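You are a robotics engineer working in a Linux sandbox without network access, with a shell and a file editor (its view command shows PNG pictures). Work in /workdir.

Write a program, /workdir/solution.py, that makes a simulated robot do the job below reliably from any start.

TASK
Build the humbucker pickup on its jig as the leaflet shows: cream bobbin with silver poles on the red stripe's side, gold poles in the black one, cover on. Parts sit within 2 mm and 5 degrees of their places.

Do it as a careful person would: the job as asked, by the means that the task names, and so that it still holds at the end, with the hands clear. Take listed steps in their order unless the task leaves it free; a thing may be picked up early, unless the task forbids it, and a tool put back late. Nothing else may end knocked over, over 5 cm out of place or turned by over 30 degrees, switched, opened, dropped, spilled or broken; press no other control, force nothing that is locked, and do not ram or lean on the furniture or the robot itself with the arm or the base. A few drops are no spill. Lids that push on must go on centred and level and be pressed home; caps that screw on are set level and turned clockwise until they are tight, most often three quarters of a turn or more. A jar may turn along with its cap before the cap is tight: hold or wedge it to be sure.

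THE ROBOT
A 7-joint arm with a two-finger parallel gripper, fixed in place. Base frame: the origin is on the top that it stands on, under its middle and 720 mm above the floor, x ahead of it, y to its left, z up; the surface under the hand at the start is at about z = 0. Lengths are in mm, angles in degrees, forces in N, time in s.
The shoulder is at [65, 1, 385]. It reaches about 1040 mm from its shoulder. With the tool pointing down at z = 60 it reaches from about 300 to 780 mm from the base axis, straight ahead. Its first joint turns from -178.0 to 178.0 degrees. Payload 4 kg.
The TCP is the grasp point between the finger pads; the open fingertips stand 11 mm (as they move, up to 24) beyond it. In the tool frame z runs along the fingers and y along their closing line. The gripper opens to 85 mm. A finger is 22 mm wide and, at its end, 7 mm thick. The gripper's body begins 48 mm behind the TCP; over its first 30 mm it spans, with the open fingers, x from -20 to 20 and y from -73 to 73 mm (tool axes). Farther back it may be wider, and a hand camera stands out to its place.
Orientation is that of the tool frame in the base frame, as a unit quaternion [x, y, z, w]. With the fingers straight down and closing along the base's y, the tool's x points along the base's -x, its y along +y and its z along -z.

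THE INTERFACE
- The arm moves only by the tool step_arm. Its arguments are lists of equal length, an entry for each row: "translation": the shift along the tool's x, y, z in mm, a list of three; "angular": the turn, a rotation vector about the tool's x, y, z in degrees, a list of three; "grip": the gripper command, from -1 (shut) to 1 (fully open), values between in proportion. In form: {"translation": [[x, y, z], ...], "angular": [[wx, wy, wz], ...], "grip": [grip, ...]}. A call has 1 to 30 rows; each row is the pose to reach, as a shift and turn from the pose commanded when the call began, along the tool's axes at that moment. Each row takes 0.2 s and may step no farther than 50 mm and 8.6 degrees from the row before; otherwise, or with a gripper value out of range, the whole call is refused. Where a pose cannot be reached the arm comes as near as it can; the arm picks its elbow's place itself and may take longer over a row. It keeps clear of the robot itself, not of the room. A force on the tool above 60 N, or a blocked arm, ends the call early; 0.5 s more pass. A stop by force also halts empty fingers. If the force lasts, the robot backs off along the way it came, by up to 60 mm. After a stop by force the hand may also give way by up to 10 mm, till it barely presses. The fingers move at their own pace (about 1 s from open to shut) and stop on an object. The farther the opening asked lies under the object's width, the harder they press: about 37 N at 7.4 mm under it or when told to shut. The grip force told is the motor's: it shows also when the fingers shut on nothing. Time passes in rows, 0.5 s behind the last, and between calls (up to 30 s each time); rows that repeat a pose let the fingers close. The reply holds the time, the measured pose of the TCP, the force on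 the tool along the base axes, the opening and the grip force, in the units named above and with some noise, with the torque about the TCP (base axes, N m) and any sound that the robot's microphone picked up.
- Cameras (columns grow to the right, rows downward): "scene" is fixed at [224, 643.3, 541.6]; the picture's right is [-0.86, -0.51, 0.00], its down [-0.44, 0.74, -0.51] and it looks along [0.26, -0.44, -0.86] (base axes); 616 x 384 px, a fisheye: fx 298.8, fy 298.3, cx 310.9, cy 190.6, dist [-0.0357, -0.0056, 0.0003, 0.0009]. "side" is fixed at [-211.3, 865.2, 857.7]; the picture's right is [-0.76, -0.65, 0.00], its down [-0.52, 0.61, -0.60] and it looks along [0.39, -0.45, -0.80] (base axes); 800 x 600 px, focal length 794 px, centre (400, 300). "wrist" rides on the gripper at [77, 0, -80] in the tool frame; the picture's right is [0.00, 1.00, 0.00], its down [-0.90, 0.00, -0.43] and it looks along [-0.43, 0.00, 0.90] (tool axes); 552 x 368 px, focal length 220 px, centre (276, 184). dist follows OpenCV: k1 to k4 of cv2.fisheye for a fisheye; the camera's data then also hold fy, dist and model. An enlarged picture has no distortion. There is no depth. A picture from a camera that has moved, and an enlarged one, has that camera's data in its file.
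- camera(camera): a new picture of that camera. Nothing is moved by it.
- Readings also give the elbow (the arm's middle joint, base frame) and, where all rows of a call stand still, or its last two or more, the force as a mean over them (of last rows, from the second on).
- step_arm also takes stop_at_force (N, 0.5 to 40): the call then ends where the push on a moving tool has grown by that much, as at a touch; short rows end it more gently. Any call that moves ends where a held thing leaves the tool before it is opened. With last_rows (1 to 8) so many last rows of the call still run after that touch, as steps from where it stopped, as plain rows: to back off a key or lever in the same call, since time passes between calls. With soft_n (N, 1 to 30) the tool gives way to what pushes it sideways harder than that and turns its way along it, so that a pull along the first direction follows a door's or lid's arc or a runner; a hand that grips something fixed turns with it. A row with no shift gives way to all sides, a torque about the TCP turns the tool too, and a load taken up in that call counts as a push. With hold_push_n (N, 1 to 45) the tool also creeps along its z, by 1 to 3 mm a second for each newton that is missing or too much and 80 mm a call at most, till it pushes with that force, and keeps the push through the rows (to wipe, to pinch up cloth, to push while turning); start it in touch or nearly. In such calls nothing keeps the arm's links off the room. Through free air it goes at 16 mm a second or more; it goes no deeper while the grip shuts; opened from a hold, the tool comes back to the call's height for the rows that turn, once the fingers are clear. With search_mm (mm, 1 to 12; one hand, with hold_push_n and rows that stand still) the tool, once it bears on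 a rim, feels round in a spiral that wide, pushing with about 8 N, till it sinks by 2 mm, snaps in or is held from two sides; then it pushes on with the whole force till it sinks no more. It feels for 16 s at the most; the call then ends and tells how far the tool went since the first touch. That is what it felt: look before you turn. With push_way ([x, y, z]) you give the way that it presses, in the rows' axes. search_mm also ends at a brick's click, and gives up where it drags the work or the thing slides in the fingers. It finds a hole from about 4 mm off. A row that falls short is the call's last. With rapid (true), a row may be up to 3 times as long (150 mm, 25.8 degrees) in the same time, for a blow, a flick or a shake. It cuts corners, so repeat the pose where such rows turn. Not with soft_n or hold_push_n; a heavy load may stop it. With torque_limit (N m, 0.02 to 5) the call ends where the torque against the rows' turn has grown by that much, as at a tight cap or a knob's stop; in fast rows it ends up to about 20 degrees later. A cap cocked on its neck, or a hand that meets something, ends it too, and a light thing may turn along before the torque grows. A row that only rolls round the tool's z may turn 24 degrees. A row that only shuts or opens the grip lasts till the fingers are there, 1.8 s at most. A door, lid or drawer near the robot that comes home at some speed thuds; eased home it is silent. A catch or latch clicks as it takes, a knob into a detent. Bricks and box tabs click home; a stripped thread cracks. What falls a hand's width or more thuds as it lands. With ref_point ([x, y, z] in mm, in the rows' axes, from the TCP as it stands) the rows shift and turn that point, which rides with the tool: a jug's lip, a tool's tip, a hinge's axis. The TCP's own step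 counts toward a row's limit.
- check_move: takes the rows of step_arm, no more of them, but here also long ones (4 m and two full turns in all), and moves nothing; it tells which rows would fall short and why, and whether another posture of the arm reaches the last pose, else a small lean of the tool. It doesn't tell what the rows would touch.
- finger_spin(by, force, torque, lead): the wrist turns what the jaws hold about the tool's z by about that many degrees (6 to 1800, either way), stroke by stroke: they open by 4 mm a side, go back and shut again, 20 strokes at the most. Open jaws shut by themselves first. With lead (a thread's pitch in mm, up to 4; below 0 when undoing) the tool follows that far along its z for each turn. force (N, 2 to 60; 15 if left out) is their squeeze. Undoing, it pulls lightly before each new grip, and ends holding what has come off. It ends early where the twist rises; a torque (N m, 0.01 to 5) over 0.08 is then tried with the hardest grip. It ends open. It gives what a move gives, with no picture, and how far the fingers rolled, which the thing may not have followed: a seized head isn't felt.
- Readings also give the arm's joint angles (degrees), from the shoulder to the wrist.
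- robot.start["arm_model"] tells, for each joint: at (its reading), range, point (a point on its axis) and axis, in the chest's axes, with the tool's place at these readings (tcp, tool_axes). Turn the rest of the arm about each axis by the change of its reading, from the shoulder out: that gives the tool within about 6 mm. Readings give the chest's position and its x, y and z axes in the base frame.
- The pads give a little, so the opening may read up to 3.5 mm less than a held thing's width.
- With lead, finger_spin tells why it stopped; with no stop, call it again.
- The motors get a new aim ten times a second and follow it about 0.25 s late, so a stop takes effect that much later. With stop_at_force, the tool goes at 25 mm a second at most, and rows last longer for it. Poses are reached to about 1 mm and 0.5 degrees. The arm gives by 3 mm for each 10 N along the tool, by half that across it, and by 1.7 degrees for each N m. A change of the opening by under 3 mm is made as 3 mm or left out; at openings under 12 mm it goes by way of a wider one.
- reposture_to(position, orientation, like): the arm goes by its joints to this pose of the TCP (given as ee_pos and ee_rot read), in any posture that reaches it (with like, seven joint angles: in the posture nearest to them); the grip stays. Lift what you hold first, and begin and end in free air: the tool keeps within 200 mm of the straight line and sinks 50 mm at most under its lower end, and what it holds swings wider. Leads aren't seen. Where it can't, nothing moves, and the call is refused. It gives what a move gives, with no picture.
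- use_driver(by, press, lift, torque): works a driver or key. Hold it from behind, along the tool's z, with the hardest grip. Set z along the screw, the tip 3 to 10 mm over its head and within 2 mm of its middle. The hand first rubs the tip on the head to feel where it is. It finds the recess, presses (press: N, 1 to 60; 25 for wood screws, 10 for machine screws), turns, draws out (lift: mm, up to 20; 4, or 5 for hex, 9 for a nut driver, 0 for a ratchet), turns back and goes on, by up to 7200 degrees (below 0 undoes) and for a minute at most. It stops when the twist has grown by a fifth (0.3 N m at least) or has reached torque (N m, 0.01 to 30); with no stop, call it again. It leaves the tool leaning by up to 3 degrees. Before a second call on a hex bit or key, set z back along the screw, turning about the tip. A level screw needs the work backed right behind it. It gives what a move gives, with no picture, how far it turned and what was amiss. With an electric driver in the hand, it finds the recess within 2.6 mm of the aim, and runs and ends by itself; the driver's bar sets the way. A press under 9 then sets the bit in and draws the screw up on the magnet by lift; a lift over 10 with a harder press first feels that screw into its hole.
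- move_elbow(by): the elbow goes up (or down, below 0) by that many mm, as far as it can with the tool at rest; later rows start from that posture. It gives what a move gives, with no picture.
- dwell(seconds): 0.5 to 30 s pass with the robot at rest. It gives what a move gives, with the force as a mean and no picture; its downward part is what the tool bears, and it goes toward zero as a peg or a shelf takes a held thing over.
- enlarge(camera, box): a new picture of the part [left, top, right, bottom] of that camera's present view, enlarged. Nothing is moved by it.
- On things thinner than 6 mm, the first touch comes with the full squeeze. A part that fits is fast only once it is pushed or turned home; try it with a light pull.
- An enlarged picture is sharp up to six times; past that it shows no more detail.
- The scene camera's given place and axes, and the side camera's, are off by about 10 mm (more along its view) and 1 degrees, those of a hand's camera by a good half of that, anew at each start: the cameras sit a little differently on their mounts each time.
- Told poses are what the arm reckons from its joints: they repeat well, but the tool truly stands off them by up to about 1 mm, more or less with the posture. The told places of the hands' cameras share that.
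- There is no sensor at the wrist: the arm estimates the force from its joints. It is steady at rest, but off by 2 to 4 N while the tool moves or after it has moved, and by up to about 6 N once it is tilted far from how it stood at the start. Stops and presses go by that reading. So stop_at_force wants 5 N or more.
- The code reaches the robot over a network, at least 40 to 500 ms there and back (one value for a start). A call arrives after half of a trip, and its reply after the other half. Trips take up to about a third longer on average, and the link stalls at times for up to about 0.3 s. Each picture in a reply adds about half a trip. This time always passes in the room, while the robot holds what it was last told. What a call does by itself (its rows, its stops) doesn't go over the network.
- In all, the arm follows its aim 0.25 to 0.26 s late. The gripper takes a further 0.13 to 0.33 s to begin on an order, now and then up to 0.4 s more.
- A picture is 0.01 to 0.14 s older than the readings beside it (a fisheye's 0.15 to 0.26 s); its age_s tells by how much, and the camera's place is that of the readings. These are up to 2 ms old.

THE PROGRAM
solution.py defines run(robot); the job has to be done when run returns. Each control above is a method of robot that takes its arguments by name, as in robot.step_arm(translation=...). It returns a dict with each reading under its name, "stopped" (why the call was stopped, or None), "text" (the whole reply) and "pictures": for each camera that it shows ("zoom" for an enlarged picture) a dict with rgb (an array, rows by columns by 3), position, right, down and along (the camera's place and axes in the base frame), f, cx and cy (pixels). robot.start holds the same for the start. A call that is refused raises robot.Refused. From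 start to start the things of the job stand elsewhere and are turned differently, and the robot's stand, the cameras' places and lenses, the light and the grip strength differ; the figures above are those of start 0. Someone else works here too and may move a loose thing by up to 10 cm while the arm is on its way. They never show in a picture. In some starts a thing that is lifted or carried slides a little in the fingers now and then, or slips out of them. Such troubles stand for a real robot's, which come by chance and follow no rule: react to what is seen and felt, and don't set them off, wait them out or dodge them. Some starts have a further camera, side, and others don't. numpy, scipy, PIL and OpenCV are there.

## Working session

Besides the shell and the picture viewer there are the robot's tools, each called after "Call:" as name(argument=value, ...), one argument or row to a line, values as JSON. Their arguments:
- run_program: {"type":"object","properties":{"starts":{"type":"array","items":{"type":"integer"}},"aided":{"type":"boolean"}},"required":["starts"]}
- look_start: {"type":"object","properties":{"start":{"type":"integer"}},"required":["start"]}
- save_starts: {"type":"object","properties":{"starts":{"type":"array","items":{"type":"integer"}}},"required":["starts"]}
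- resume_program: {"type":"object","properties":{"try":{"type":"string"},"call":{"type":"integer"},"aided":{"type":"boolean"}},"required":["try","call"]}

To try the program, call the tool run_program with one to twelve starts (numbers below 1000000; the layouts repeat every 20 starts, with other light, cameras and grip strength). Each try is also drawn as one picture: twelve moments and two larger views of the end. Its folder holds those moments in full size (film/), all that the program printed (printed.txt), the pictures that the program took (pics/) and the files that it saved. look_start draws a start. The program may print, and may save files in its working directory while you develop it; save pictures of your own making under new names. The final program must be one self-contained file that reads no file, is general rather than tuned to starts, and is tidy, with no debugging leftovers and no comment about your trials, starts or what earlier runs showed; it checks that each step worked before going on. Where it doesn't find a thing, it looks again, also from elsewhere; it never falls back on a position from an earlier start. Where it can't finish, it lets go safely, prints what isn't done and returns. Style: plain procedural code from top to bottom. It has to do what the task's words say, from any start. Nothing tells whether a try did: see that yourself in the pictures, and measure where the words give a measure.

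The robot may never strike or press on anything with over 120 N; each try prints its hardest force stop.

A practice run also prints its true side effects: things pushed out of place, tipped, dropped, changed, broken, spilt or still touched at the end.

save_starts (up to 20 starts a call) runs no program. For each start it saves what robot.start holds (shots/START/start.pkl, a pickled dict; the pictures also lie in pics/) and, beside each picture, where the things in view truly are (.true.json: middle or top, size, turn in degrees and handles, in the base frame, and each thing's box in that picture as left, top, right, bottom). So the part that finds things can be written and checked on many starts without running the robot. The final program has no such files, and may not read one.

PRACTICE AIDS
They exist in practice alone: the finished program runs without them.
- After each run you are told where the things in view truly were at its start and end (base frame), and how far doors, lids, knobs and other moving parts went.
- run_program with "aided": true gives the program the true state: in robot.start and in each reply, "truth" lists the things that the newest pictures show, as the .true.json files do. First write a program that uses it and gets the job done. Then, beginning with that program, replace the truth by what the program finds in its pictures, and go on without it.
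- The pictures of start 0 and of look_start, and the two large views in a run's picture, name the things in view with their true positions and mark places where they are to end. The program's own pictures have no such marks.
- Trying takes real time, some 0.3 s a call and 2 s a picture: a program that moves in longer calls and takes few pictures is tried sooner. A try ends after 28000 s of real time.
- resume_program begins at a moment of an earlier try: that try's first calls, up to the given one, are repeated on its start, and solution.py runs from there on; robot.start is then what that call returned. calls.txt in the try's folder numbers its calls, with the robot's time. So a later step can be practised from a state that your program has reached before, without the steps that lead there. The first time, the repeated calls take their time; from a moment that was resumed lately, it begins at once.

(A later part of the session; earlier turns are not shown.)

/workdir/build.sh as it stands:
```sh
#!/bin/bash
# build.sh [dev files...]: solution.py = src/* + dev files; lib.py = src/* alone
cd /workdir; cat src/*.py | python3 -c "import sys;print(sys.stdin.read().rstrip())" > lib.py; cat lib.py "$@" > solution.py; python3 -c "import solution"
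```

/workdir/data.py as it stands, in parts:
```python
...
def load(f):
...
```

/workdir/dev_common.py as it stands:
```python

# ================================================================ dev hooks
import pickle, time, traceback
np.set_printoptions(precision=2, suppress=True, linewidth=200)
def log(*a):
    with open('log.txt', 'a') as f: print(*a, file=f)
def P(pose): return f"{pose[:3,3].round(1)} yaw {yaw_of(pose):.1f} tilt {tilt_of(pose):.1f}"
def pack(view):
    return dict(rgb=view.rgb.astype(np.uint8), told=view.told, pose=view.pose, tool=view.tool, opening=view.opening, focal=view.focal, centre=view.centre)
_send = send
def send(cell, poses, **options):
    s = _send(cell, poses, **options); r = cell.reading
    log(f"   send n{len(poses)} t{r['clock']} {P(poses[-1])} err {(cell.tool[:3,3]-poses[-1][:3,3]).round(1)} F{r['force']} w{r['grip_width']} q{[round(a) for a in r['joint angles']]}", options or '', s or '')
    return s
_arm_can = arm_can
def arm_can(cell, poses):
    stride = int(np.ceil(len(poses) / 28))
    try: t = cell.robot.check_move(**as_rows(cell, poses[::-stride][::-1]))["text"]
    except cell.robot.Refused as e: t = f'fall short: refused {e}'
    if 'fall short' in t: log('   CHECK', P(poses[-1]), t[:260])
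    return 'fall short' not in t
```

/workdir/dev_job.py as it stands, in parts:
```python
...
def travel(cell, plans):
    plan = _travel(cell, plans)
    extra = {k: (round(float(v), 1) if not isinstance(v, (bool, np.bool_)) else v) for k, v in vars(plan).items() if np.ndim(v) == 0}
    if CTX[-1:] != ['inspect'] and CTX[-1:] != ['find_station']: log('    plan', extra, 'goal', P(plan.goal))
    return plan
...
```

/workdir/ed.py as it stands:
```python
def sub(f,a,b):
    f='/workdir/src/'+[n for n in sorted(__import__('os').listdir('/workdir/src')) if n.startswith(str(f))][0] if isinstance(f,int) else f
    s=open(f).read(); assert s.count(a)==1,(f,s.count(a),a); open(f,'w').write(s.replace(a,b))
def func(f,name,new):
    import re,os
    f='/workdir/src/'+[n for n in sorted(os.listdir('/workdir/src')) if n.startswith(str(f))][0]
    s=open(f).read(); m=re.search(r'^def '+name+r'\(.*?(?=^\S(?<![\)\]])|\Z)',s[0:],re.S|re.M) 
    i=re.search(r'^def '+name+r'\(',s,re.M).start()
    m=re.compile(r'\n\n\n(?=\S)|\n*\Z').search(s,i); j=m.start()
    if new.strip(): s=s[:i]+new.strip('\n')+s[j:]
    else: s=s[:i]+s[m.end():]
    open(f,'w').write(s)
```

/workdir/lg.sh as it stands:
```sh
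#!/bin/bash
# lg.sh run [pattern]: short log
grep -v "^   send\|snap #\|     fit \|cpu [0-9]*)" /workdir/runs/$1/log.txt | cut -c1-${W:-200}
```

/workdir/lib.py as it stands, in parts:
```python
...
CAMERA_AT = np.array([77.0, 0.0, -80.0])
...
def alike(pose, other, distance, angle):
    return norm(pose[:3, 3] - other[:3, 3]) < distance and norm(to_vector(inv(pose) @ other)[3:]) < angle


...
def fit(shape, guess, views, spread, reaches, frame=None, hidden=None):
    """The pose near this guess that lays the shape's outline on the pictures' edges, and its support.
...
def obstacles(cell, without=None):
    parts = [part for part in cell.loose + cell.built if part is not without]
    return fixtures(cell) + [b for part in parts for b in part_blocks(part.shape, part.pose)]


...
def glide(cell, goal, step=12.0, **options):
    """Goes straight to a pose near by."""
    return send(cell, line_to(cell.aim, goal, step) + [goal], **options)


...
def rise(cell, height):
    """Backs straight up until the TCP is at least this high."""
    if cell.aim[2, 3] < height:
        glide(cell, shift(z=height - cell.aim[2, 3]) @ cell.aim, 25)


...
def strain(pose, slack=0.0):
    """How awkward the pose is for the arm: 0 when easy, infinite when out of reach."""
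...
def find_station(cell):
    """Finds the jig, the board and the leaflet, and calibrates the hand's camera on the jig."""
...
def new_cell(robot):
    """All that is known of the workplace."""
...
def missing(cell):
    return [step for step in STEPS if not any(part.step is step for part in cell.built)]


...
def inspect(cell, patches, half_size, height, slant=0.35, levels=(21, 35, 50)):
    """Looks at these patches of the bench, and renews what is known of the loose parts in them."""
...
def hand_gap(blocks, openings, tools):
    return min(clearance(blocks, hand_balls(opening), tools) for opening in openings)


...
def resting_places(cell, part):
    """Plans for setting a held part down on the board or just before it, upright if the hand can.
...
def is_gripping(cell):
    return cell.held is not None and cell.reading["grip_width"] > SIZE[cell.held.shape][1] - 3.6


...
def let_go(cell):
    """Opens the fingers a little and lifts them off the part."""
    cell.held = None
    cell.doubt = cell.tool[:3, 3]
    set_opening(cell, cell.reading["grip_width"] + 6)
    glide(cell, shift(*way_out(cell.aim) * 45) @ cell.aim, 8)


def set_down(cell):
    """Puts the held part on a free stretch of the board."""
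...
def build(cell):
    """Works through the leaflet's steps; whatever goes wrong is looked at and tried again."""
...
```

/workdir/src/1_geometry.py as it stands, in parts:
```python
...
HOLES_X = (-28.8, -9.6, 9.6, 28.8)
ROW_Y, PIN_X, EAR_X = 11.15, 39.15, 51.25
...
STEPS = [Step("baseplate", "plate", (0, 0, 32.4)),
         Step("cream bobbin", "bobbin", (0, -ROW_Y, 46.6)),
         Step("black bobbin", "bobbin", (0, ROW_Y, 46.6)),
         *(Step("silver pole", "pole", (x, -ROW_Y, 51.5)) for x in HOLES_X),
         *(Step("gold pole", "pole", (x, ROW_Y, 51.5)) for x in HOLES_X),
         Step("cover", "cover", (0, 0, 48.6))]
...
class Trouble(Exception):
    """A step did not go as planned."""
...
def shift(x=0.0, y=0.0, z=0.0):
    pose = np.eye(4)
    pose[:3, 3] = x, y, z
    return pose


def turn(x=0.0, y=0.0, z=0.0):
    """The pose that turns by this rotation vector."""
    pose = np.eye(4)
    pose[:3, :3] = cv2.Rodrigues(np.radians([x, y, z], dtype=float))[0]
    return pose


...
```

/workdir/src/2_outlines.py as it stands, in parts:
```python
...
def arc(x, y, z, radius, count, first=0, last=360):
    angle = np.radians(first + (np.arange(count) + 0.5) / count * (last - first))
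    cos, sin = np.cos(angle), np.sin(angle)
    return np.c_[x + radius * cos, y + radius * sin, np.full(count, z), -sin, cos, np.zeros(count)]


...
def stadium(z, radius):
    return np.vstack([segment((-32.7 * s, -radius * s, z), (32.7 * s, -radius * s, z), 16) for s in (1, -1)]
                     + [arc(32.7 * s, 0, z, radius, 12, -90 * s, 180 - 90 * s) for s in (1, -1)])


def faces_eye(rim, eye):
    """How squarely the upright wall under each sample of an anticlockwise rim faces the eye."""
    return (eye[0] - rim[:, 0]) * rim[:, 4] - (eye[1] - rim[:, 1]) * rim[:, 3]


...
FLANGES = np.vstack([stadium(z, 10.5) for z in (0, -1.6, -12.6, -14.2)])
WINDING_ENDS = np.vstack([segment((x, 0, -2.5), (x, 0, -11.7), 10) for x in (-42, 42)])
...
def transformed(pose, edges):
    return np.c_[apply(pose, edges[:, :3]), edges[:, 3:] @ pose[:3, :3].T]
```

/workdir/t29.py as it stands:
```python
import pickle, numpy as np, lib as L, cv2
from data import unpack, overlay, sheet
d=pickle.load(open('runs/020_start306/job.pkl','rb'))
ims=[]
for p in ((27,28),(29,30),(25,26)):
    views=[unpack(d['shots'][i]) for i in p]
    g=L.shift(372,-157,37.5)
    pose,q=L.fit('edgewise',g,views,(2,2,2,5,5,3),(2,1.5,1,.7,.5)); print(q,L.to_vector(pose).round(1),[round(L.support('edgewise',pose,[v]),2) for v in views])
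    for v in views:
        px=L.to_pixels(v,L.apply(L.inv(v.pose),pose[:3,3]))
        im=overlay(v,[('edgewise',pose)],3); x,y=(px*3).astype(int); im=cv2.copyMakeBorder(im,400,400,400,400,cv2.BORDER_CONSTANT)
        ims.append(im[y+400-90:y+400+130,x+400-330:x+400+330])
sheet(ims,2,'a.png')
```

View /workdir/pics/a.png

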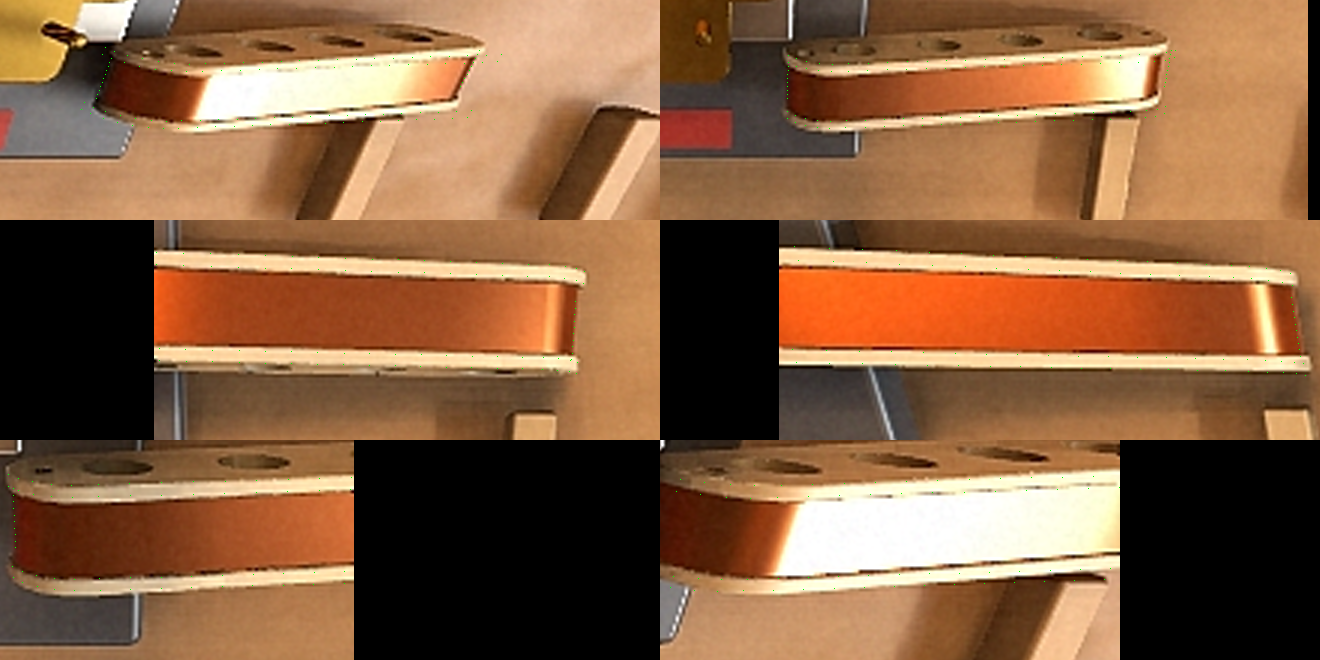

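```bash
cd /workdir && cat > e1.py <<'E'
from ed import sub, func
sub(2,'(0, -1.6, -12.6, -14.2)','(0, -2.2, -12, -14.2)')
sub(2,'''        return np.vstack([FLANGES[faces_eye(FLANGES, eye) > 0.3 * norm(eye)], WINDING_ENDS])
''','''        holes = [transformed(shift(z=z), BOBBIN_HOLES) for z, up in ((0, 1), (-14.2, -1))
                 if (eye[2] - z) * up > 0.17 * norm(eye)]
        return np.vstack([FLANGES[faces_eye(FLANGES, eye) > 0.3 * norm(eye)], WINDING_ENDS, *holes])
''')
sub(2,'''BOBBIN_FACE = np.vstack([stadium(0, 10.5)] + [arc(PIN_X * s, 0, 0, 1.75, 8) for s in (1, -1)]
                        + [arc(x, 0, 0, 4.9, 16) for x in HOLES_X])
''','''BOBBIN_HOLES = np.vstack([arc(x, 0, 0, 4.9, 16) for x in HOLES_X])
BOBBIN_FACE = np.vstack([stadium(0, 10.5), BOBBIN_HOLES] + [arc(PIN_X * s, 0, 0, 1.75, 8) for s in (1, -1)])
''')
E
python3 e1.py; ./build.sh dev_common.py dev_job.py; python3 t29.py; python3 t28.py 22 020_start306 020_start303
cat > dev_side.py <<'E'

# ---- dev: lay bobbins on their sides, and stop after the bobbins
SIDED = set(); RNG = None
_insert3 = insert
def insert(cell, step):
    global RNG
    if RNG is None: RNG = np.random.default_rng(int(abs(cell.jig[0, 3]) * 1000))
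    if step.shape == 'bobbin' and step not in SIDED:
        SIDED.add(step); part = cell.held
        def plans():
            for k, p in enumerate(resting_places(cell, part)):
                if RNG.random() < 0.7: continue
                c = p.goal @ part.in_hand
                g = shift(z=30) @ c @ turn(x=72) @ inv(part.in_hand)
                if strain(g) < 2 and hand_gap(obstacles(cell), [30], g) > 2: yield SimpleNamespace(goal=g, stop=shift(z=30) @ g, cost=0)
        plan = travel(cell, plans()); glide(cell, plan.goal, 6)
        spot = (cell.tool @ part.in_hand)[:3, 3]
        let_go(cell); cell.doubt = spot
        log('DROP', step.name, [(t['centre'], t['tilt']) for t in cell.reading.get('truth') or [] if step.name in t['name']])
        raise Trouble('test drop')
    return _insert3(cell, step)
del STEPS[3:]
E
./build.sh dev_common.py dev_job.py dev_side.py
```

```text
0.3317628463464124 [ 370.4 -157.    37.1   -2.2   -3.1    1.1] [0.26, 0.4]
0.8593580186367036 [ 370.6 -157.6   37.1    0.7   -8.3   -0.2] [0.85, 0.87]
0.7542688349882761 [ 370.9 -157.7   37.6    0.1   -4.8    1.8] [0.83, 0.67]
020_start306 (29, 30) q0.86 at [ 98. -33.  26.] tilt 8 off [ 0.1 -0.5 -0.7] truetilt 90
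020_start306 (53, 54) q0.71 at [ 98. -33.  31.] tilt 0 off [-0.3 -0.6  3.7] truetilt 90
020_start303 (101, 102) q0.55 at [ -4. -43.  34.] tilt 23 off [-21.6   3.4  -4.8] truetilt 0
```

Call:
run_program(
  starts=[320,322,327,331],
  aided=true,
)

```text
start 320: the program ran to its end; ended at 328 s after 195 calls; force stops 0; side effects: none; picture: runs/021_start320/film.png
truly, at the start (base frame, mm): brass baseplate middle [130.0, 305.0, 25.0], turned -90.0 degrees; wound cream bobbin middle [195.0, 305.0, 16.0], turned -90.0 degrees; wound black bobbin middle [270.0, 266.0, 16.0], turned 102.0 degrees; silver pole piece middle [117.0, 699.0, 23.0], turned -90.0 degrees; silver pole piece middle [193.0, 579.0, 19.0], turned 45.0 degrees; silver pole piece middle [100.0, 534.0, 19.0], turned 59.0 degrees; silver pole piece middle [85.0, 611.0, 10.0], turned 101.0 degrees; gold pole piece middle [194.0, 609.0, 19.0], turned 103.0 degrees; gold pole piece middle [220.0, 618.0, 19.0], turned 8.0 degrees; gold pole piece middle [73.0, 370.0, 10.0], turned -168.0 degrees; gold pole piece middle [78.0, 322.0, 10.0], turned 28.0 degrees; black pickup cover middle [241.0, 692.0, 17.0], turned -132.0 degrees; pickup jig middle [180.0, 470.0, 24.0], turned -90.0 degrees; pickup parts board middle [190.0, 470.0, 9.0], turned -90.0 degrees; pickup leaflet middle [450.0, 399.0, 133.0], turned -80.0 degrees
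truly, at the end (base frame, mm): brass baseplate middle [180.0, 470.0, 36.0], turned -90.0 degrees; wound cream bobbin middle [169.0, 470.0, 39.0], turned -90.0 degrees; wound black bobbin middle [191.0, 470.0, 39.0], turned 90.0 degrees; silver pole piece middle [117.0, 699.0, 23.0], turned -90.0 degrees; silver pole piece middle [193.0, 579.0, 19.0], turned 45.0 degrees; silver pole piece middle [100.0, 534.0, 19.0], turned 59.0 degrees; silver pole piece middle [85.0, 611.0, 10.0], turned 101.0 degrees; gold pole piece middle [194.0, 609.0, 19.0], turned 103.0 degrees; gold pole piece middle [220.0, 618.0, 19.0], turned 8.0 degrees; gold pole piece middle [73.0, 370.0, 10.0], turned -168.0 degrees; gold pole piece middle [78.0, 322.0, 10.0], turned 28.0 degrees; black pickup cover middle [241.0, 692.0, 17.0], turned -132.0 degrees; pickup jig middle [180.0, 470.0, 24.0], turned -90.0 degrees; pickup parts board middle [190.0, 470.0, 9.0], turned -90.0 degrees; pickup leaflet middle [450.0, 399.0, 133.0], turned -80.0 degrees; blue flannel middle [330.0, 49.0, 17.0], its own corners [[300.0, 122.0, 1.0], [256.0, 22.0, 2.0], [353.0, -47.0, 7.0], [404.0, 129.0, 3.0]], 30% lying open
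Trying again: test drop.
Trying again: test drop.
The pickup is built.

start 322: the program ran to its end; ended at 329 s after 193 calls; force stops 0; side effects: none; picture: runs/021_start322/film.png
truly, at the start (base frame, mm): brass baseplate middle [18.0, -272.0, 25.0], turned 135.0 degrees; wound cream bobbin middle [-28.0, -318.0, 16.0], turned 135.0 degrees; wound black bobbin middle [-126.0, -337.0, 16.0], turned 176.0 degrees; silver pole piece middle [353.0, -496.0, 10.0], turned -163.0 degrees; silver pole piece middle [162.0, -545.0, 19.0], turned 158.0 degrees; silver pole piece middle [250.0, -428.0, 10.0], turned 48.0 degrees; silver pole piece middle [136.0, -314.0, 10.0], turned 113.0 degrees; gold pole piece middle [187.0, -535.0, 19.0], turned -150.0 degrees; gold pole piece middle [308.0, -494.0, 10.0], turned -146.0 degrees; gold pole piece middle [255.0, -491.0, 23.0], turned 135.0 degrees; gold pole piece middle [209.0, -441.0, 19.0], turned -95.0 degrees; black pickup cover middle [218.0, -619.0, 17.0], turned -31.0 degrees; pickup leaflet middle [-54.0, -637.0, 133.0], turned 137.0 degrees; pickup jig middle [99.0, -424.0, 24.0], turned 135.0 degrees; pickup parts board middle [92.0, -431.0, 9.0], turned 135.0 degrees
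truly, at the end (base frame, mm): brass baseplate middle [99.0, -424.0, 36.0], turned 135.0 degrees; wound cream bobbin middle [107.0, -416.0, 39.0], turned 135.0 degrees; wound black bobbin middle [91.0, -431.0, 39.0], turned -45.0 degrees; silver pole piece middle [353.0, -496.0, 10.0], turned -163.0 degrees; silver pole piece middle [162.0, -545.0, 19.0], turned 158.0 degrees; silver pole piece middle [250.0, -428.0, 10.0], turned 48.0 degrees; silver pole piece middle [136.0, -314.0, 10.0], turned 113.0 degrees; gold pole piece middle [187.0, -535.0, 19.0], turned -150.0 degrees; gold pole piece middle [308.0, -494.0, 10.0], turned -146.0 degrees; gold pole piece middle [255.0, -491.0, 23.0], turned 135.0 degrees; gold pole piece middle [209.0, -441.0, 19.0], turned -95.0 degrees; black pickup cover middle [218.0, -619.0, 17.0], turned -31.0 degrees; pickup jig middle [99.0, -424.0, 24.0], turned 135.0 degrees; pickup parts board middle [92.0, -431.0, 9.0], turned 135.0 degrees; pickup leaflet middle [-54.0, -637.0, 133.0], turned 137.0 degrees
Trying again: test drop.
Trying again: test drop.
The pickup is built.

start 327: the program ran to its end; ended at 400 s after 218 calls; force stops 0; side effects: none; picture: runs/021_start327/film.png
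truly, at the start (base frame, mm): brass baseplate middle [180.0, 305.0, 25.0], turned -90.0 degrees; wound cream bobbin middle [303.0, 212.0, 16.0], turned 165.0 degrees; wound black bobbin middle [336.0, 517.0, 16.0], turned 84.0 degrees; silver pole piece middle [118.0, 692.0, 5.0], turned 89.0 degrees; silver pole piece middle [238.0, 685.0, 19.0], turned -122.0 degrees; silver pole piece middle [107.0, 396.0, 10.0], turned -4.0 degrees; silver pole piece middle [158.0, 565.0, 19.0], turned -117.0 degrees; gold pole piece middle [251.0, 604.0, 19.0], turned -165.0 degrees; gold pole piece middle [246.0, 577.0, 19.0], turned -67.0 degrees; gold pole piece middle [129.0, 597.0, 10.0], turned -118.0 degrees; gold pole piece middle [92.0, 331.0, 10.0], turned 33.0 degrees; black pickup cover middle [295.0, 645.0, 17.0], turned -90.0 degrees
truly, at the end (base frame, mm): brass baseplate middle [230.0, 470.0, 36.0], turned -90.0 degrees; wound cream bobbin middle [219.0, 470.0, 39.0], turned -90.0 degrees; wound black bobbin middle [240.0, 470.0, 39.0], turned 90.0 degrees; silver pole piece middle [118.0, 692.0, 5.0], turned 89.0 degrees; silver pole piece middle [238.0, 685.0, 19.0], turned -122.0 degrees; silver pole piece middle [107.0, 396.0, 10.0], turned -4.0 degrees; silver pole piece middle [158.0, 565.0, 19.0], turned -117.0 degrees; gold pole piece middle [251.0, 604.0, 19.0], turned -165.0 degrees; gold pole piece middle [246.0, 577.0, 19.0], turned -67.0 degrees; gold pole piece middle [129.0, 597.0, 10.0], turned -118.0 degrees; gold pole piece middle [92.0, 331.0, 10.0], turned 33.0 degrees; black pickup cover middle [295.0, 645.0, 17.0], turned -90.0 degrees; pickup jig middle [230.0, 470.0, 24.0], turned -90.0 degrees; pickup parts board middle [240.0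, 470.0, 9.0], turned -90.0 degrees; pickup leaflet middle [507.0, 487.0, 133.0], turned -86.0 degrees; blue flannel middle [380.0, 49.0, 17.0], its own corners [[350.0, 122.0, 1.0], [306.0, 22.0, 2.0], [403.0, -47.0, 7.0], [454.0, 129.0, 3.0]], 30% lying open
Trying again: test drop.
Trying again: the cream bobbin is not in the fingers.
Trying again: test drop.
The pickup is built.

start 331: the program ran to its end; ended at 451 s after 304 calls; force stops 0; side effects: none; picture: runs/021_start331/film.png
truly, at the start (base frame, mm): brass baseplate middle [180.0, 255.0, 25.0], turned -90.0 degrees; wound cream bobbin middle [258.0, 279.0, 16.0], turned -80.0 degrees; wound black bobbin middle [305.0, 255.0, 16.0], turned -90.0 degrees; silver pole piece middle [110.0, 659.0, 10.0], turned -44.0 degrees; silver pole piece middle [241.0, 611.0, 19.0], turned -169.0 degrees; silver pole piece middle [155.0, 393.0, 19.0], turned -58.0 degrees; silver pole piece middle [159.0, 483.0, 19.0], turned 91.0 degrees; gold pole piece middle [130.0, 624.0, 10.0], turned 51.0 degrees; gold pole piece middle [320.0, 690.0, 10.0], turned -157.0 degrees; gold pole piece middle [106.0, 276.0, 10.0], turned -122.0 degrees; gold pole piece middle [209.0, 541.0, 23.0], turned -90.0 degrees; black pickup cover middle [290.0, 564.0, 17.0], turned 82.0 degrees; pickup jig middle [230.0, 420.0, 24.0], turned -90.0 degrees; pickup parts board middle [240.0, 420.0, 9.0], turned -90.0 degrees
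truly, at the end (base frame, mm): brass baseplate middle [230.0, 420.0, 36.0], turned -90.0 degrees; wound cream bobbin middle [219.0, 420.0, 39.0], turned -90.0 degrees; wound black bobbin middle [240.0, 420.0, 39.0], turned -90.0 degrees; silver pole piece middle [110.0, 659.0, 10.0], turned -44.0 degrees; silver pole piece middle [241.0, 611.0, 19.0], turned -169.0 degrees; silver pole piece middle [155.0, 393.0, 19.0], turned -58.0 degrees; silver pole piece middle [159.0, 483.0, 19.0], turned 91.0 degrees; gold pole piece middle [130.0, 624.0, 10.0], turned 51.0 degrees; gold pole piece middle [320.0, 690.0, 10.0], turned -157.0 degrees; gold pole piece middle [106.0, 276.0, 10.0], turned -122.0 degrees; gold pole piece middle [209.0, 541.0, 23.0], turned -90.0 degrees; black pickup cover middle [290.0, 564.0, 17.0], turned 82.0 degrees; pickup jig middle [230.0, 420.0, 24.0], turned -90.0 degrees; pickup parts board middle [240.0, 420.0, 9.0], turned -90.0 degrees; pickup leaflet middle [488.0, 339.0, 133.0], turned -94.0 degrees
Trying again: test drop.
Trying again: test drop.
Trying again: a move was stopped: stopped in row 15: the held thing left the tool; the commanded pose is now the measured one.
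Trying again: the black bobbin is not in the fingers.
The pickup is built.
```

```bash
cd /workdir; for s in 320 322 327 331; do echo == $s; W=175 ./lg.sh 021_start$s | awk '/DROP/{f=1} f' | grep "DROP\|loose .*bobbin\|^ *! \|confirmed\|> set_down\|> survey" | awk '!c[$0]++' | cut -c1-150; done
```

```text
== 320
DROP cream bobbin [([186.0, 328.0, 16.0], 0)]
! try_step: test drop
    loose black bobbin q0.92 [270.3 265.3  23.2] yaw -77.4 tilt 0.0 | off truth [ 0.3 -0.7  0.1] yaw 102.0 tilt 0
    loose cream bobbin q0.95 [186.1 327.1  23.2] yaw 31.7 tilt 0.0 | off truth [ 0.1 -0.9  0.1] yaw -148.0 tilt 0
    confirmed cream bobbin q0.95 [185.5 327.2  23.2] yaw 31.7 tilt 0.0 | off truth [-0.5 -0.8  0.1] yaw -148.0 tilt 0
    confirmed black bobbin q0.92 [269.9 265.7  23.2] yaw -77.5 tilt 0.0 | off truth [-0.1 -0.3  0.1] yaw 102.0 tilt 0
DROP black bobbin [([230.0, 285.0, 16.0], 0)]
    loose black bobbin q0.93 [230.1 284.3  23.2] yaw 29.4 tilt 0.0 | off truth [ 0.1 -0.7  0.1] yaw 29.0 tilt 0
    confirmed black bobbin q0.93 [229.6 284.8  23.2] yaw 29.4 tilt 0.0 | off truth [-0.4 -0.2  0.1] yaw 29.0 tilt 0
== 322
DROP cream bobbin [([-14.0, -369.0, 16.0], 0)]
! try_step: test drop
    loose black bobbin q0.85 [-126.7 -335.9   23.2] yaw 175.8 tilt 0.0 | off truth [-0.7  1.1  0.1] yaw 176.0 tilt 0
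    loose cream bobbin q0.95 [ -14.7 -368.4   23.2] yaw -138.2 tilt 0.0 | off truth [-0.7  0.6  0.1] yaw 42.0 tilt 0
    confirmed cream bobbin q0.95 [ -14.9 -368.3   23.2] yaw -138.2 tilt 0.0 | off truth [-0.9  0.7  0.1] yaw 42.0 tilt 0
    confirmed black bobbin q0.85 [-126.4 -336.2   23.2] yaw 175.7 tilt 0.0 | off truth [-0.4  0.8  0.1] yaw 176.0 tilt 0
DROP black bobbin [([-31.0, -347.0, 16.0], 0)]
    loose black bobbin q0.92 [ -31.2 -346.8   23.2] yaw -132.4 tilt 0.0 | off truth [-0.2  0.2  0.1] yaw -132.0 tilt 0
    confirmed black bobbin q0.92 [ -31.1 -347.1   23.2] yaw -132.3 tilt 0.0 | off truth [-0.1 -0.1  0.1] yaw -132.0 tilt 0
== 327
DROP cream bobbin [([264.0, 329.0, 16.0], 0)]
! try_step: test drop
    loose black bobbin q0.89 [336.6 516.   23.2] yaw 84.5 tilt 0.0 | off truth [ 0.6 -1.   0.1] yaw 84.0 tilt 0
    loose cream bobbin q0.95 [264.3 327.7  23.2] yaw 30.7 tilt 0.0 | off truth [ 0.3 -1.3  0.1] yaw -149.0 tilt 0
    confirmed cream bobbin q0.95 [264.4 327.6  23.2] yaw 30.7 tilt 0.0 | off truth [ 0.4 -1.4  0.1] yaw -149.0 tilt 0
 ! pick: the cream bobbin is not in the fingers
! try_step: the cream bobbin is not in the fingers
    loose cream bobbin q0.96 [265.1 328.2  23.2] yaw 30.3 tilt 0.0 | off truth [ 0.1 -0.8  0.1] yaw -150.0 tilt 0
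    confirmed cream bobbin q0.96 [265.4 328.   23.2] yaw 30.3 tilt 0.0 | off truth [ 0.4 -1.   0.1] yaw -150.0 tilt 0
    confirmed black bobbin q0.89 [336.7 515.9  23.2] yaw 84.6 tilt 0.0 | off truth [ 0.7 -1.1  0.1] yaw 84.0 tilt 0
DROP black bobbin [([284.0, 287.0, 16.0], 0)]
    loose black bobbin q0.92 [284.5 285.7  23.2] yaw 2.4 tilt 0.0 | off truth [ 0.5 -1.3  0.1] yaw 2.0 tilt 0
    confirmed black bobbin q0.92 [284.9 285.9  23.2] yaw 2.4 tilt 0.0 | off truth [ 0.9 -1.1  0.1] yaw 2.0 tilt 0
== 331
DROP cream bobbin [([81.0, 321.0, 11.0], 90)]
! try_step: test drop
    loose black bobbin q0.90 [304.9 254.4  23.2] yaw -89.9 tilt 0.0 | off truth [-0.1 -0.6  0.1] yaw -90.0 tilt 0
    loose bobbin q0.58 [ 80.9 320.5  21. ] yaw 4.5 tilt 0.0 | off truth [-0.1 -0.5 -0.5] yaw 5.0 tilt 90
    confirmed bobbin q0.58 [ 80.6 320.7  21. ] yaw 4.5 tilt 0.0 | off truth [-0.4 -0.3 -0.5] yaw 5.0 tilt 90
 > set_down t182.4
    loose cream bobbin q0.93 [ 79.3 407.2  14.2] yaw -6.5 tilt 0.0 | off truth [-0.7 -0.8  0.1] yaw -6.0 tilt 180
    confirmed cream bobbin q0.93 [ 79.5 407.7  14.2] yaw -6.1 tilt 0.0 | off truth [-0.5 -0.3  0.1] yaw -6.0 tilt 180
    confirmed black bobbin q0.90 [305.1 254.7  23.2] yaw -90.1 tilt 0.0 | off truth [ 0.1 -0.3  0.1] yaw -90.0 tilt 0
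DROP black bobbin [([268.0, 234.0, 16.0], 0)]
    loose black bobbin q0.93 [268.3 233.3  23.2] yaw -0.1 tilt 0.0 | off truth [ 0.3 -0.7  0.1] yaw 180.0 tilt 0
    confirmed black bobbin q0.93 [268.3 233.2  23.2] yaw -0.3 tilt 0.0 | off truth [ 0.3 -0.8  0.1] yaw 180.0 tilt 0
 ! insert: a move was stopped: stopped in row 15: the held thing left the tool; the commanded pose is now the measured one
! try_step: a move was stopped: stopped in row 15: the held thing left the tool; the commanded pose is now the measured one
    loose bobbin q0.81 [297.7 386.5  33.4] yaw 86.4 tilt 2.3 | off truth [-0.5  0.2  2.9] yaw -93.0 tilt 90
    confirmed bobbin q0.81 [298.5 387.2  33.4] yaw 86.5 tilt 2.3 | off truth [0.2 0.9 2.9] yaw -93.0 tilt 90
 > set_down t350.8
    loose black bobbin q0.92 [251.  270.4  23.2] yaw 29.5 tilt 0.0 | off truth [-0.  -0.6  0.1] yaw -151.0 tilt 0
    confirmed black bobbin q0.92 [250.9 270.6  23.2] yaw 29.4 tilt 0.0 | off truth [-0.1 -0.4  0.1] yaw -151.0 tilt 0
 ! pick: the black bobbin is not in the fingers
! try_step: the black bobbin is not in the fingers
    loose black bobbin q0.92 [252.4 267.9  23.2] yaw 29.5 tilt 0.0 | off truth [-0.6 -0.1  0.1] yaw -151.0 tilt 0
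    confirmed black bobbin q0.92 [252.4 268.1  23.2] yaw 29.5 tilt 0.0 | off truth [-0.6  0.1  0.1] yaw -151.0 tilt 0
```

```bash
cd /workdir && grep -h -B7 "^ ! pick: the .* bobbin is not in the fingers" runs/021_start327/log.txt runs/021_start331/log.txt | grep send | cut -c1-200; grep "snap.*confirm" runs/021_start331/log.txt | tr '\n' ' '; cat > t25.py <<'E'
import pickle, cv2, numpy as np
d=pickle.load(open('runs/021_start331/job.pkl','rb'))
idx=[i for i,s in enumerate(d['shots']) if s['ctx'][-1]=='confirm']
sel=[idx[1],idx[3],idx[2],idx[4],idx[7],idx[6]]
ims=[d['shots'][i]['rgb'] for i in sel]
for i in sel: print(i,[(t['name'],t['tilt']) for t in d['shots'][i]['truth'] if 'bobbin' in t['name']])
cv2.imwrite('pics/a.png',np.vstack([np.hstack(ims[:3]),np.hstack(ims[3:])])[...,::-1])
E
python3 t25.py
```

```text
   send n2 t213.7 [264.4 327.6  73.2] yaw 30.7 tilt 0.0 err [-0.1 -0.1 -0.1] F[0.3, 2.2, 1.7] w31.3 q[68, 45, 14, 119, -30, 19, 1]  
   send n13 t217.2 [264.4 327.6  39.2] yaw 30.7 tilt 0.0 err [ 0.4 -0.1 -0.2] F[-0.2, 0.1, 1.7] w31.3 q[65, 50, 10, 119, -32, 14, 3] {'stop_at_force': 7} 
   send n4 t219.2 [264.4 327.6  39.2] yaw 30.6 tilt 0.0 err [ 0.3 -0.   0. ] F[-0.4, 0.0, 1.9] w21.2 q[65, 50, 10, 119, -32, 14, 3]  
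   send n2 t220.4 [264.5 327.6  46.2] yaw 30.6 tilt 0.0 err [ 0.2 -0.1 -0.4] F[-0.8, -0.6, -0.6] w21.2 q[65, 49, 10, 119, -31, 15, 2]  
   send n4 t221.9 [264.5 327.6  69.2] yaw 30.6 tilt 0.0 err [0.4 0.3 0.7] F[-1.2, -0.1, -0.1] w10.7 q[67, 46, 13, 119, -30, 18, 1]  stopped in row 4: the held thing left the tool; the commanded pose i
   send n2 t389.2 [250.9 270.6  76.8] yaw 29.4 tilt 0.0 err [ 0.3 -0.3  0.2] F[0.8, 0.3, 2.3] w31.2 q[44, 43, -14, 129, -132, -13, 108]  
   send n13 t392.4 [250.9 270.6  42.8] yaw 29.4 tilt 0.0 err [ 0.1 -0.2  0. ] F[-0.2, 1.9, 5.7] w31.2 q[50, 48, -6, 128, -128, -6, 103] {'stop_at_force': 7} 
   send n4 t394.3 [250.9 270.6  42.8] yaw 29.4 tilt 0.0 err [ 0.1 -0.1  0.2] F[-0.1, 1.9, 5.8] w20.7 q[50, 48, -6, 128, -128, -6, 103]  
   send n2 t395.5 [250.9 270.6  49.8] yaw 29.4 tilt 0.0 err [ 0.1 -0.2  0.3] F[0.3, 2.0, -1.4] w12.1 q[49, 47, -8, 129, -128, -7, 104]  stopped in row 2: the held thing left the tool; the commanded po
   snap #19 ['confirm'] f485    snap #26 ['confirm'] f600    snap #29 ['confirm'] f595    snap #34 ['confirm'] f598    snap #41 ['confirm'] f609    snap #44 ['confirm'] f610    snap #49 ['confirm'] f592    snap #54 ['confirm'] f610    snap #57 ['confirm'] f558 26 [('wound cream bobbin', 0), ('wound black bobbin', 0)]
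34 [('wound cream bobbin', 180), ('wound black bobbin', 0)]
29 [('wound cream bobbin', 90), ('wound black bobbin', 0)]
41 [('wound cream bobbin', 180), ('wound black bobbin', 0)]
54 [('wound cream bobbin', 180), ('wound black bobbin', 0)]
49 [('wound cream bobbin', 180), ('wound black bobbin', 90)]
```

View /workdir/pics/a.png

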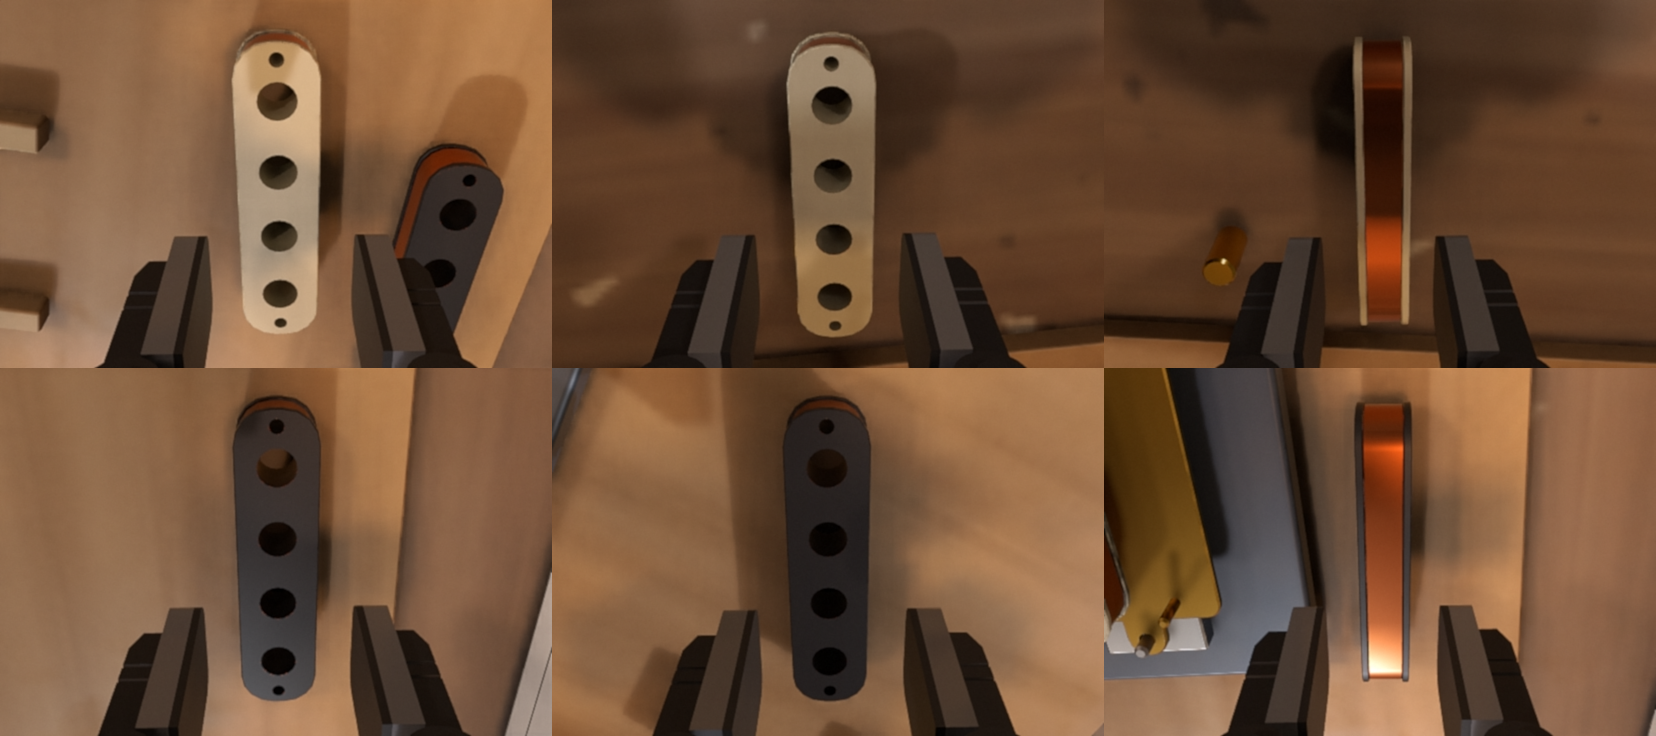

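```bash
cd /workdir && cat > e1.py <<'E'
from ed import sub, func
func(7,'survey','''
def survey(cell):
    """Looks over the board and the bench round it; wider and from other places each time."""
    if cell.surveys < 2:
        xs, ys, slant = (205, 0, -205), (-115, 65), 0.35 - 0.1 * cell.surveys
    else:
        stagger = (0, 50, -50, 25, -25)[(cell.surveys - 2) % 5]
        xs, ys = np.add((300, 100, -100, -300), stagger), np.add((-215, -40, 110), stagger / 2)
        slant = 0.45 - 0.15 * (cell.surveys % 2)
    patches = [cell.board @ shift(x, y, 15) for row, y in enumerate(ys) for x in xs[::(-1) ** row]]
    inspect(cell, patches, (105, 92), 250, slant, (21, 35, 50) if cell.surveys else (21,))
    cell.surveys += 1
''')
sub(9,'''        except Trouble as trouble:
            print(f"Trying again''','''        except (Trouble, cell.robot.Refused) as trouble:
            print(f"Trying again''')
func(9,'run','''
def give_up(cell):
    """Gets rid of a held part gently: on a free place if there is one, else on whatever is under it."""
    try:
        set_down(cell)
    except (Trouble, cell.robot.Refused):
        glide(cell, shift(z=24 - cell.aim[2, 3]) @ cell.aim, 4, stop_at_force=6)
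        let_go(cell)


def run(robot):
    cell = new_cell(robot)
    try:
        find_station(cell)
        survey(cell)
        build(cell)
        print("The pickup is built.")
    except (Trouble, robot.Refused) as trouble:
        print(f"Stopped: {trouble}. Not fitted: {', '.join(step.name for step in missing(cell))}.")
        if is_gripping(cell):
            give_up(cell)
    rise(cell, 180)
''')
sub(9,'''            pose, quality = fit("bobbin", part.pose, views, (1, 1, 0.7, 0, 0, 1), (1.5, 1, 0.7, 0.5, 0.4), hidden=hidden)
''','''            pose, quality = fit("bobbin", part.pose, views, (1, 1, 0.7, 0, 0, 1), (1.5, 1, 0.7, 0.5, 0.4),
                                hidden=hidden)
''')
sub(5,'''TOLD_MOUNT = shift(*CAMERA_AT) @ turn(y=-25.47) @ turn(z=90)


''','')
sub(5,'''# ---------------------------------------------------------------- looking

''','''# ---------------------------------------------------------------- looking

TOLD_MOUNT = shift(*CAMERA_AT) @ turn(y=-25.47) @ turn(z=90)


''')
sub(5,'''    for rise, pull in product((None, 0, 15, 30, 50, 80, 130, 220), (0, 60, 130)):
        if rise is None and (pull or cell.held or lowest < 100):
            continue
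        stops = [start, goal]
        if rise is not None:
            level = max(start[2, 3], goal[2, 3], lowest + rise)''','''    for lift, pull in product((None, 0, 15, 30, 50, 80, 130, 220), (0, 60, 130)):
        if lift is None and (pull or cell.held or lowest < 100):
            continue
        stops = [start, goal]
        if lift is not None:
            level = max(start[2, 3], goal[2, 3], lowest + lift)''')
sub(3,'''        alike = np.abs(across @ across.T) > 0.8
        scores.append((agreement.mean() + (alike @ agreement / np.maximum(alike.sum(1), 1)).min()) / 2)''',
'''        parallel = np.abs(across @ across.T) > 0.8
        scores.append((agreement.mean() + (parallel @ agreement / np.maximum(parallel.sum(1), 1)).min()) / 2)''')
sub(7,'''    for roll, rise in product((0, -22, 22), (0, -7, 7)):
        start = shift(*ray / ray[2] * rise) @ guess @ turn(x=roll)''','''    for roll, higher in product((0, -22, 22), (0, -7, 7)):
        start = shift(*ray / ray[2] * higher) @ guess @ turn(x=roll)''')
E
python3 e1.py; ./build.sh dev_common.py dev_job.py; awk 'length>120{print FILENAME": "FNR": "length}' src/*.py; python3 - <<'E'
import re,ast
s=open('/workdir/lib.py').read(); t=ast.parse(s)
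names=[n.name for n in t.body if isinstance(n,ast.FunctionDef)]+[x.id for n in t.body if isinstance(n,ast.Assign) for tg in n.targets for x in ast.walk(tg) if isinstance(x,ast.Name)]+[a.asname or a.name for n in t.body if isinstance(n,(ast.Import,ast.ImportFrom)) for a in n.names]
print('unused',[n for n in names if len(re.findall(r'\b'+n+r'\b',s))<2], len(s.split('\n')))
E
python3 - <<'E'
import pickle,glob,numpy as np
# quality of fits to EMPTY plate / bobbin seats (aided runs)
import sys; sys.path.insert(0,'/workdir')
out={'plate':[], 'bobbin':[]}
for f in sorted(glob.glob('/workdir/runs/019*/job.pkl')+glob.glob('/workdir/runs/02*/job.pkl')):
    d=pickle.load(open(f,'rb'))
    for e in d['events']:
        if e['ctx']=='seen_at_seat' and e['shape'] in out:
            tr=[t for t in d['shots'][e['views'][-1]]['truth'] or [] if e['shape'] in t['name']]
            if tr and min(np.linalg.norm(np.array(t['centre'][:2])-e['guess'][:2,3]) for t in tr)>6: out[e['shape']].append(round(e['q'],2))
for k,v in out.items(): print(k,len(v),sorted(v)[-8:])
E
```

```text
unused ['run'] 1800
plate 108 [0.1, 0.1, 0.1, 0.11, 0.11, 0.11, 0.12, 0.12]
bobbin 126 [0.1, 0.11, 0.12, 0.12, 0.13, 0.13, 0.14, 0.14]
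```

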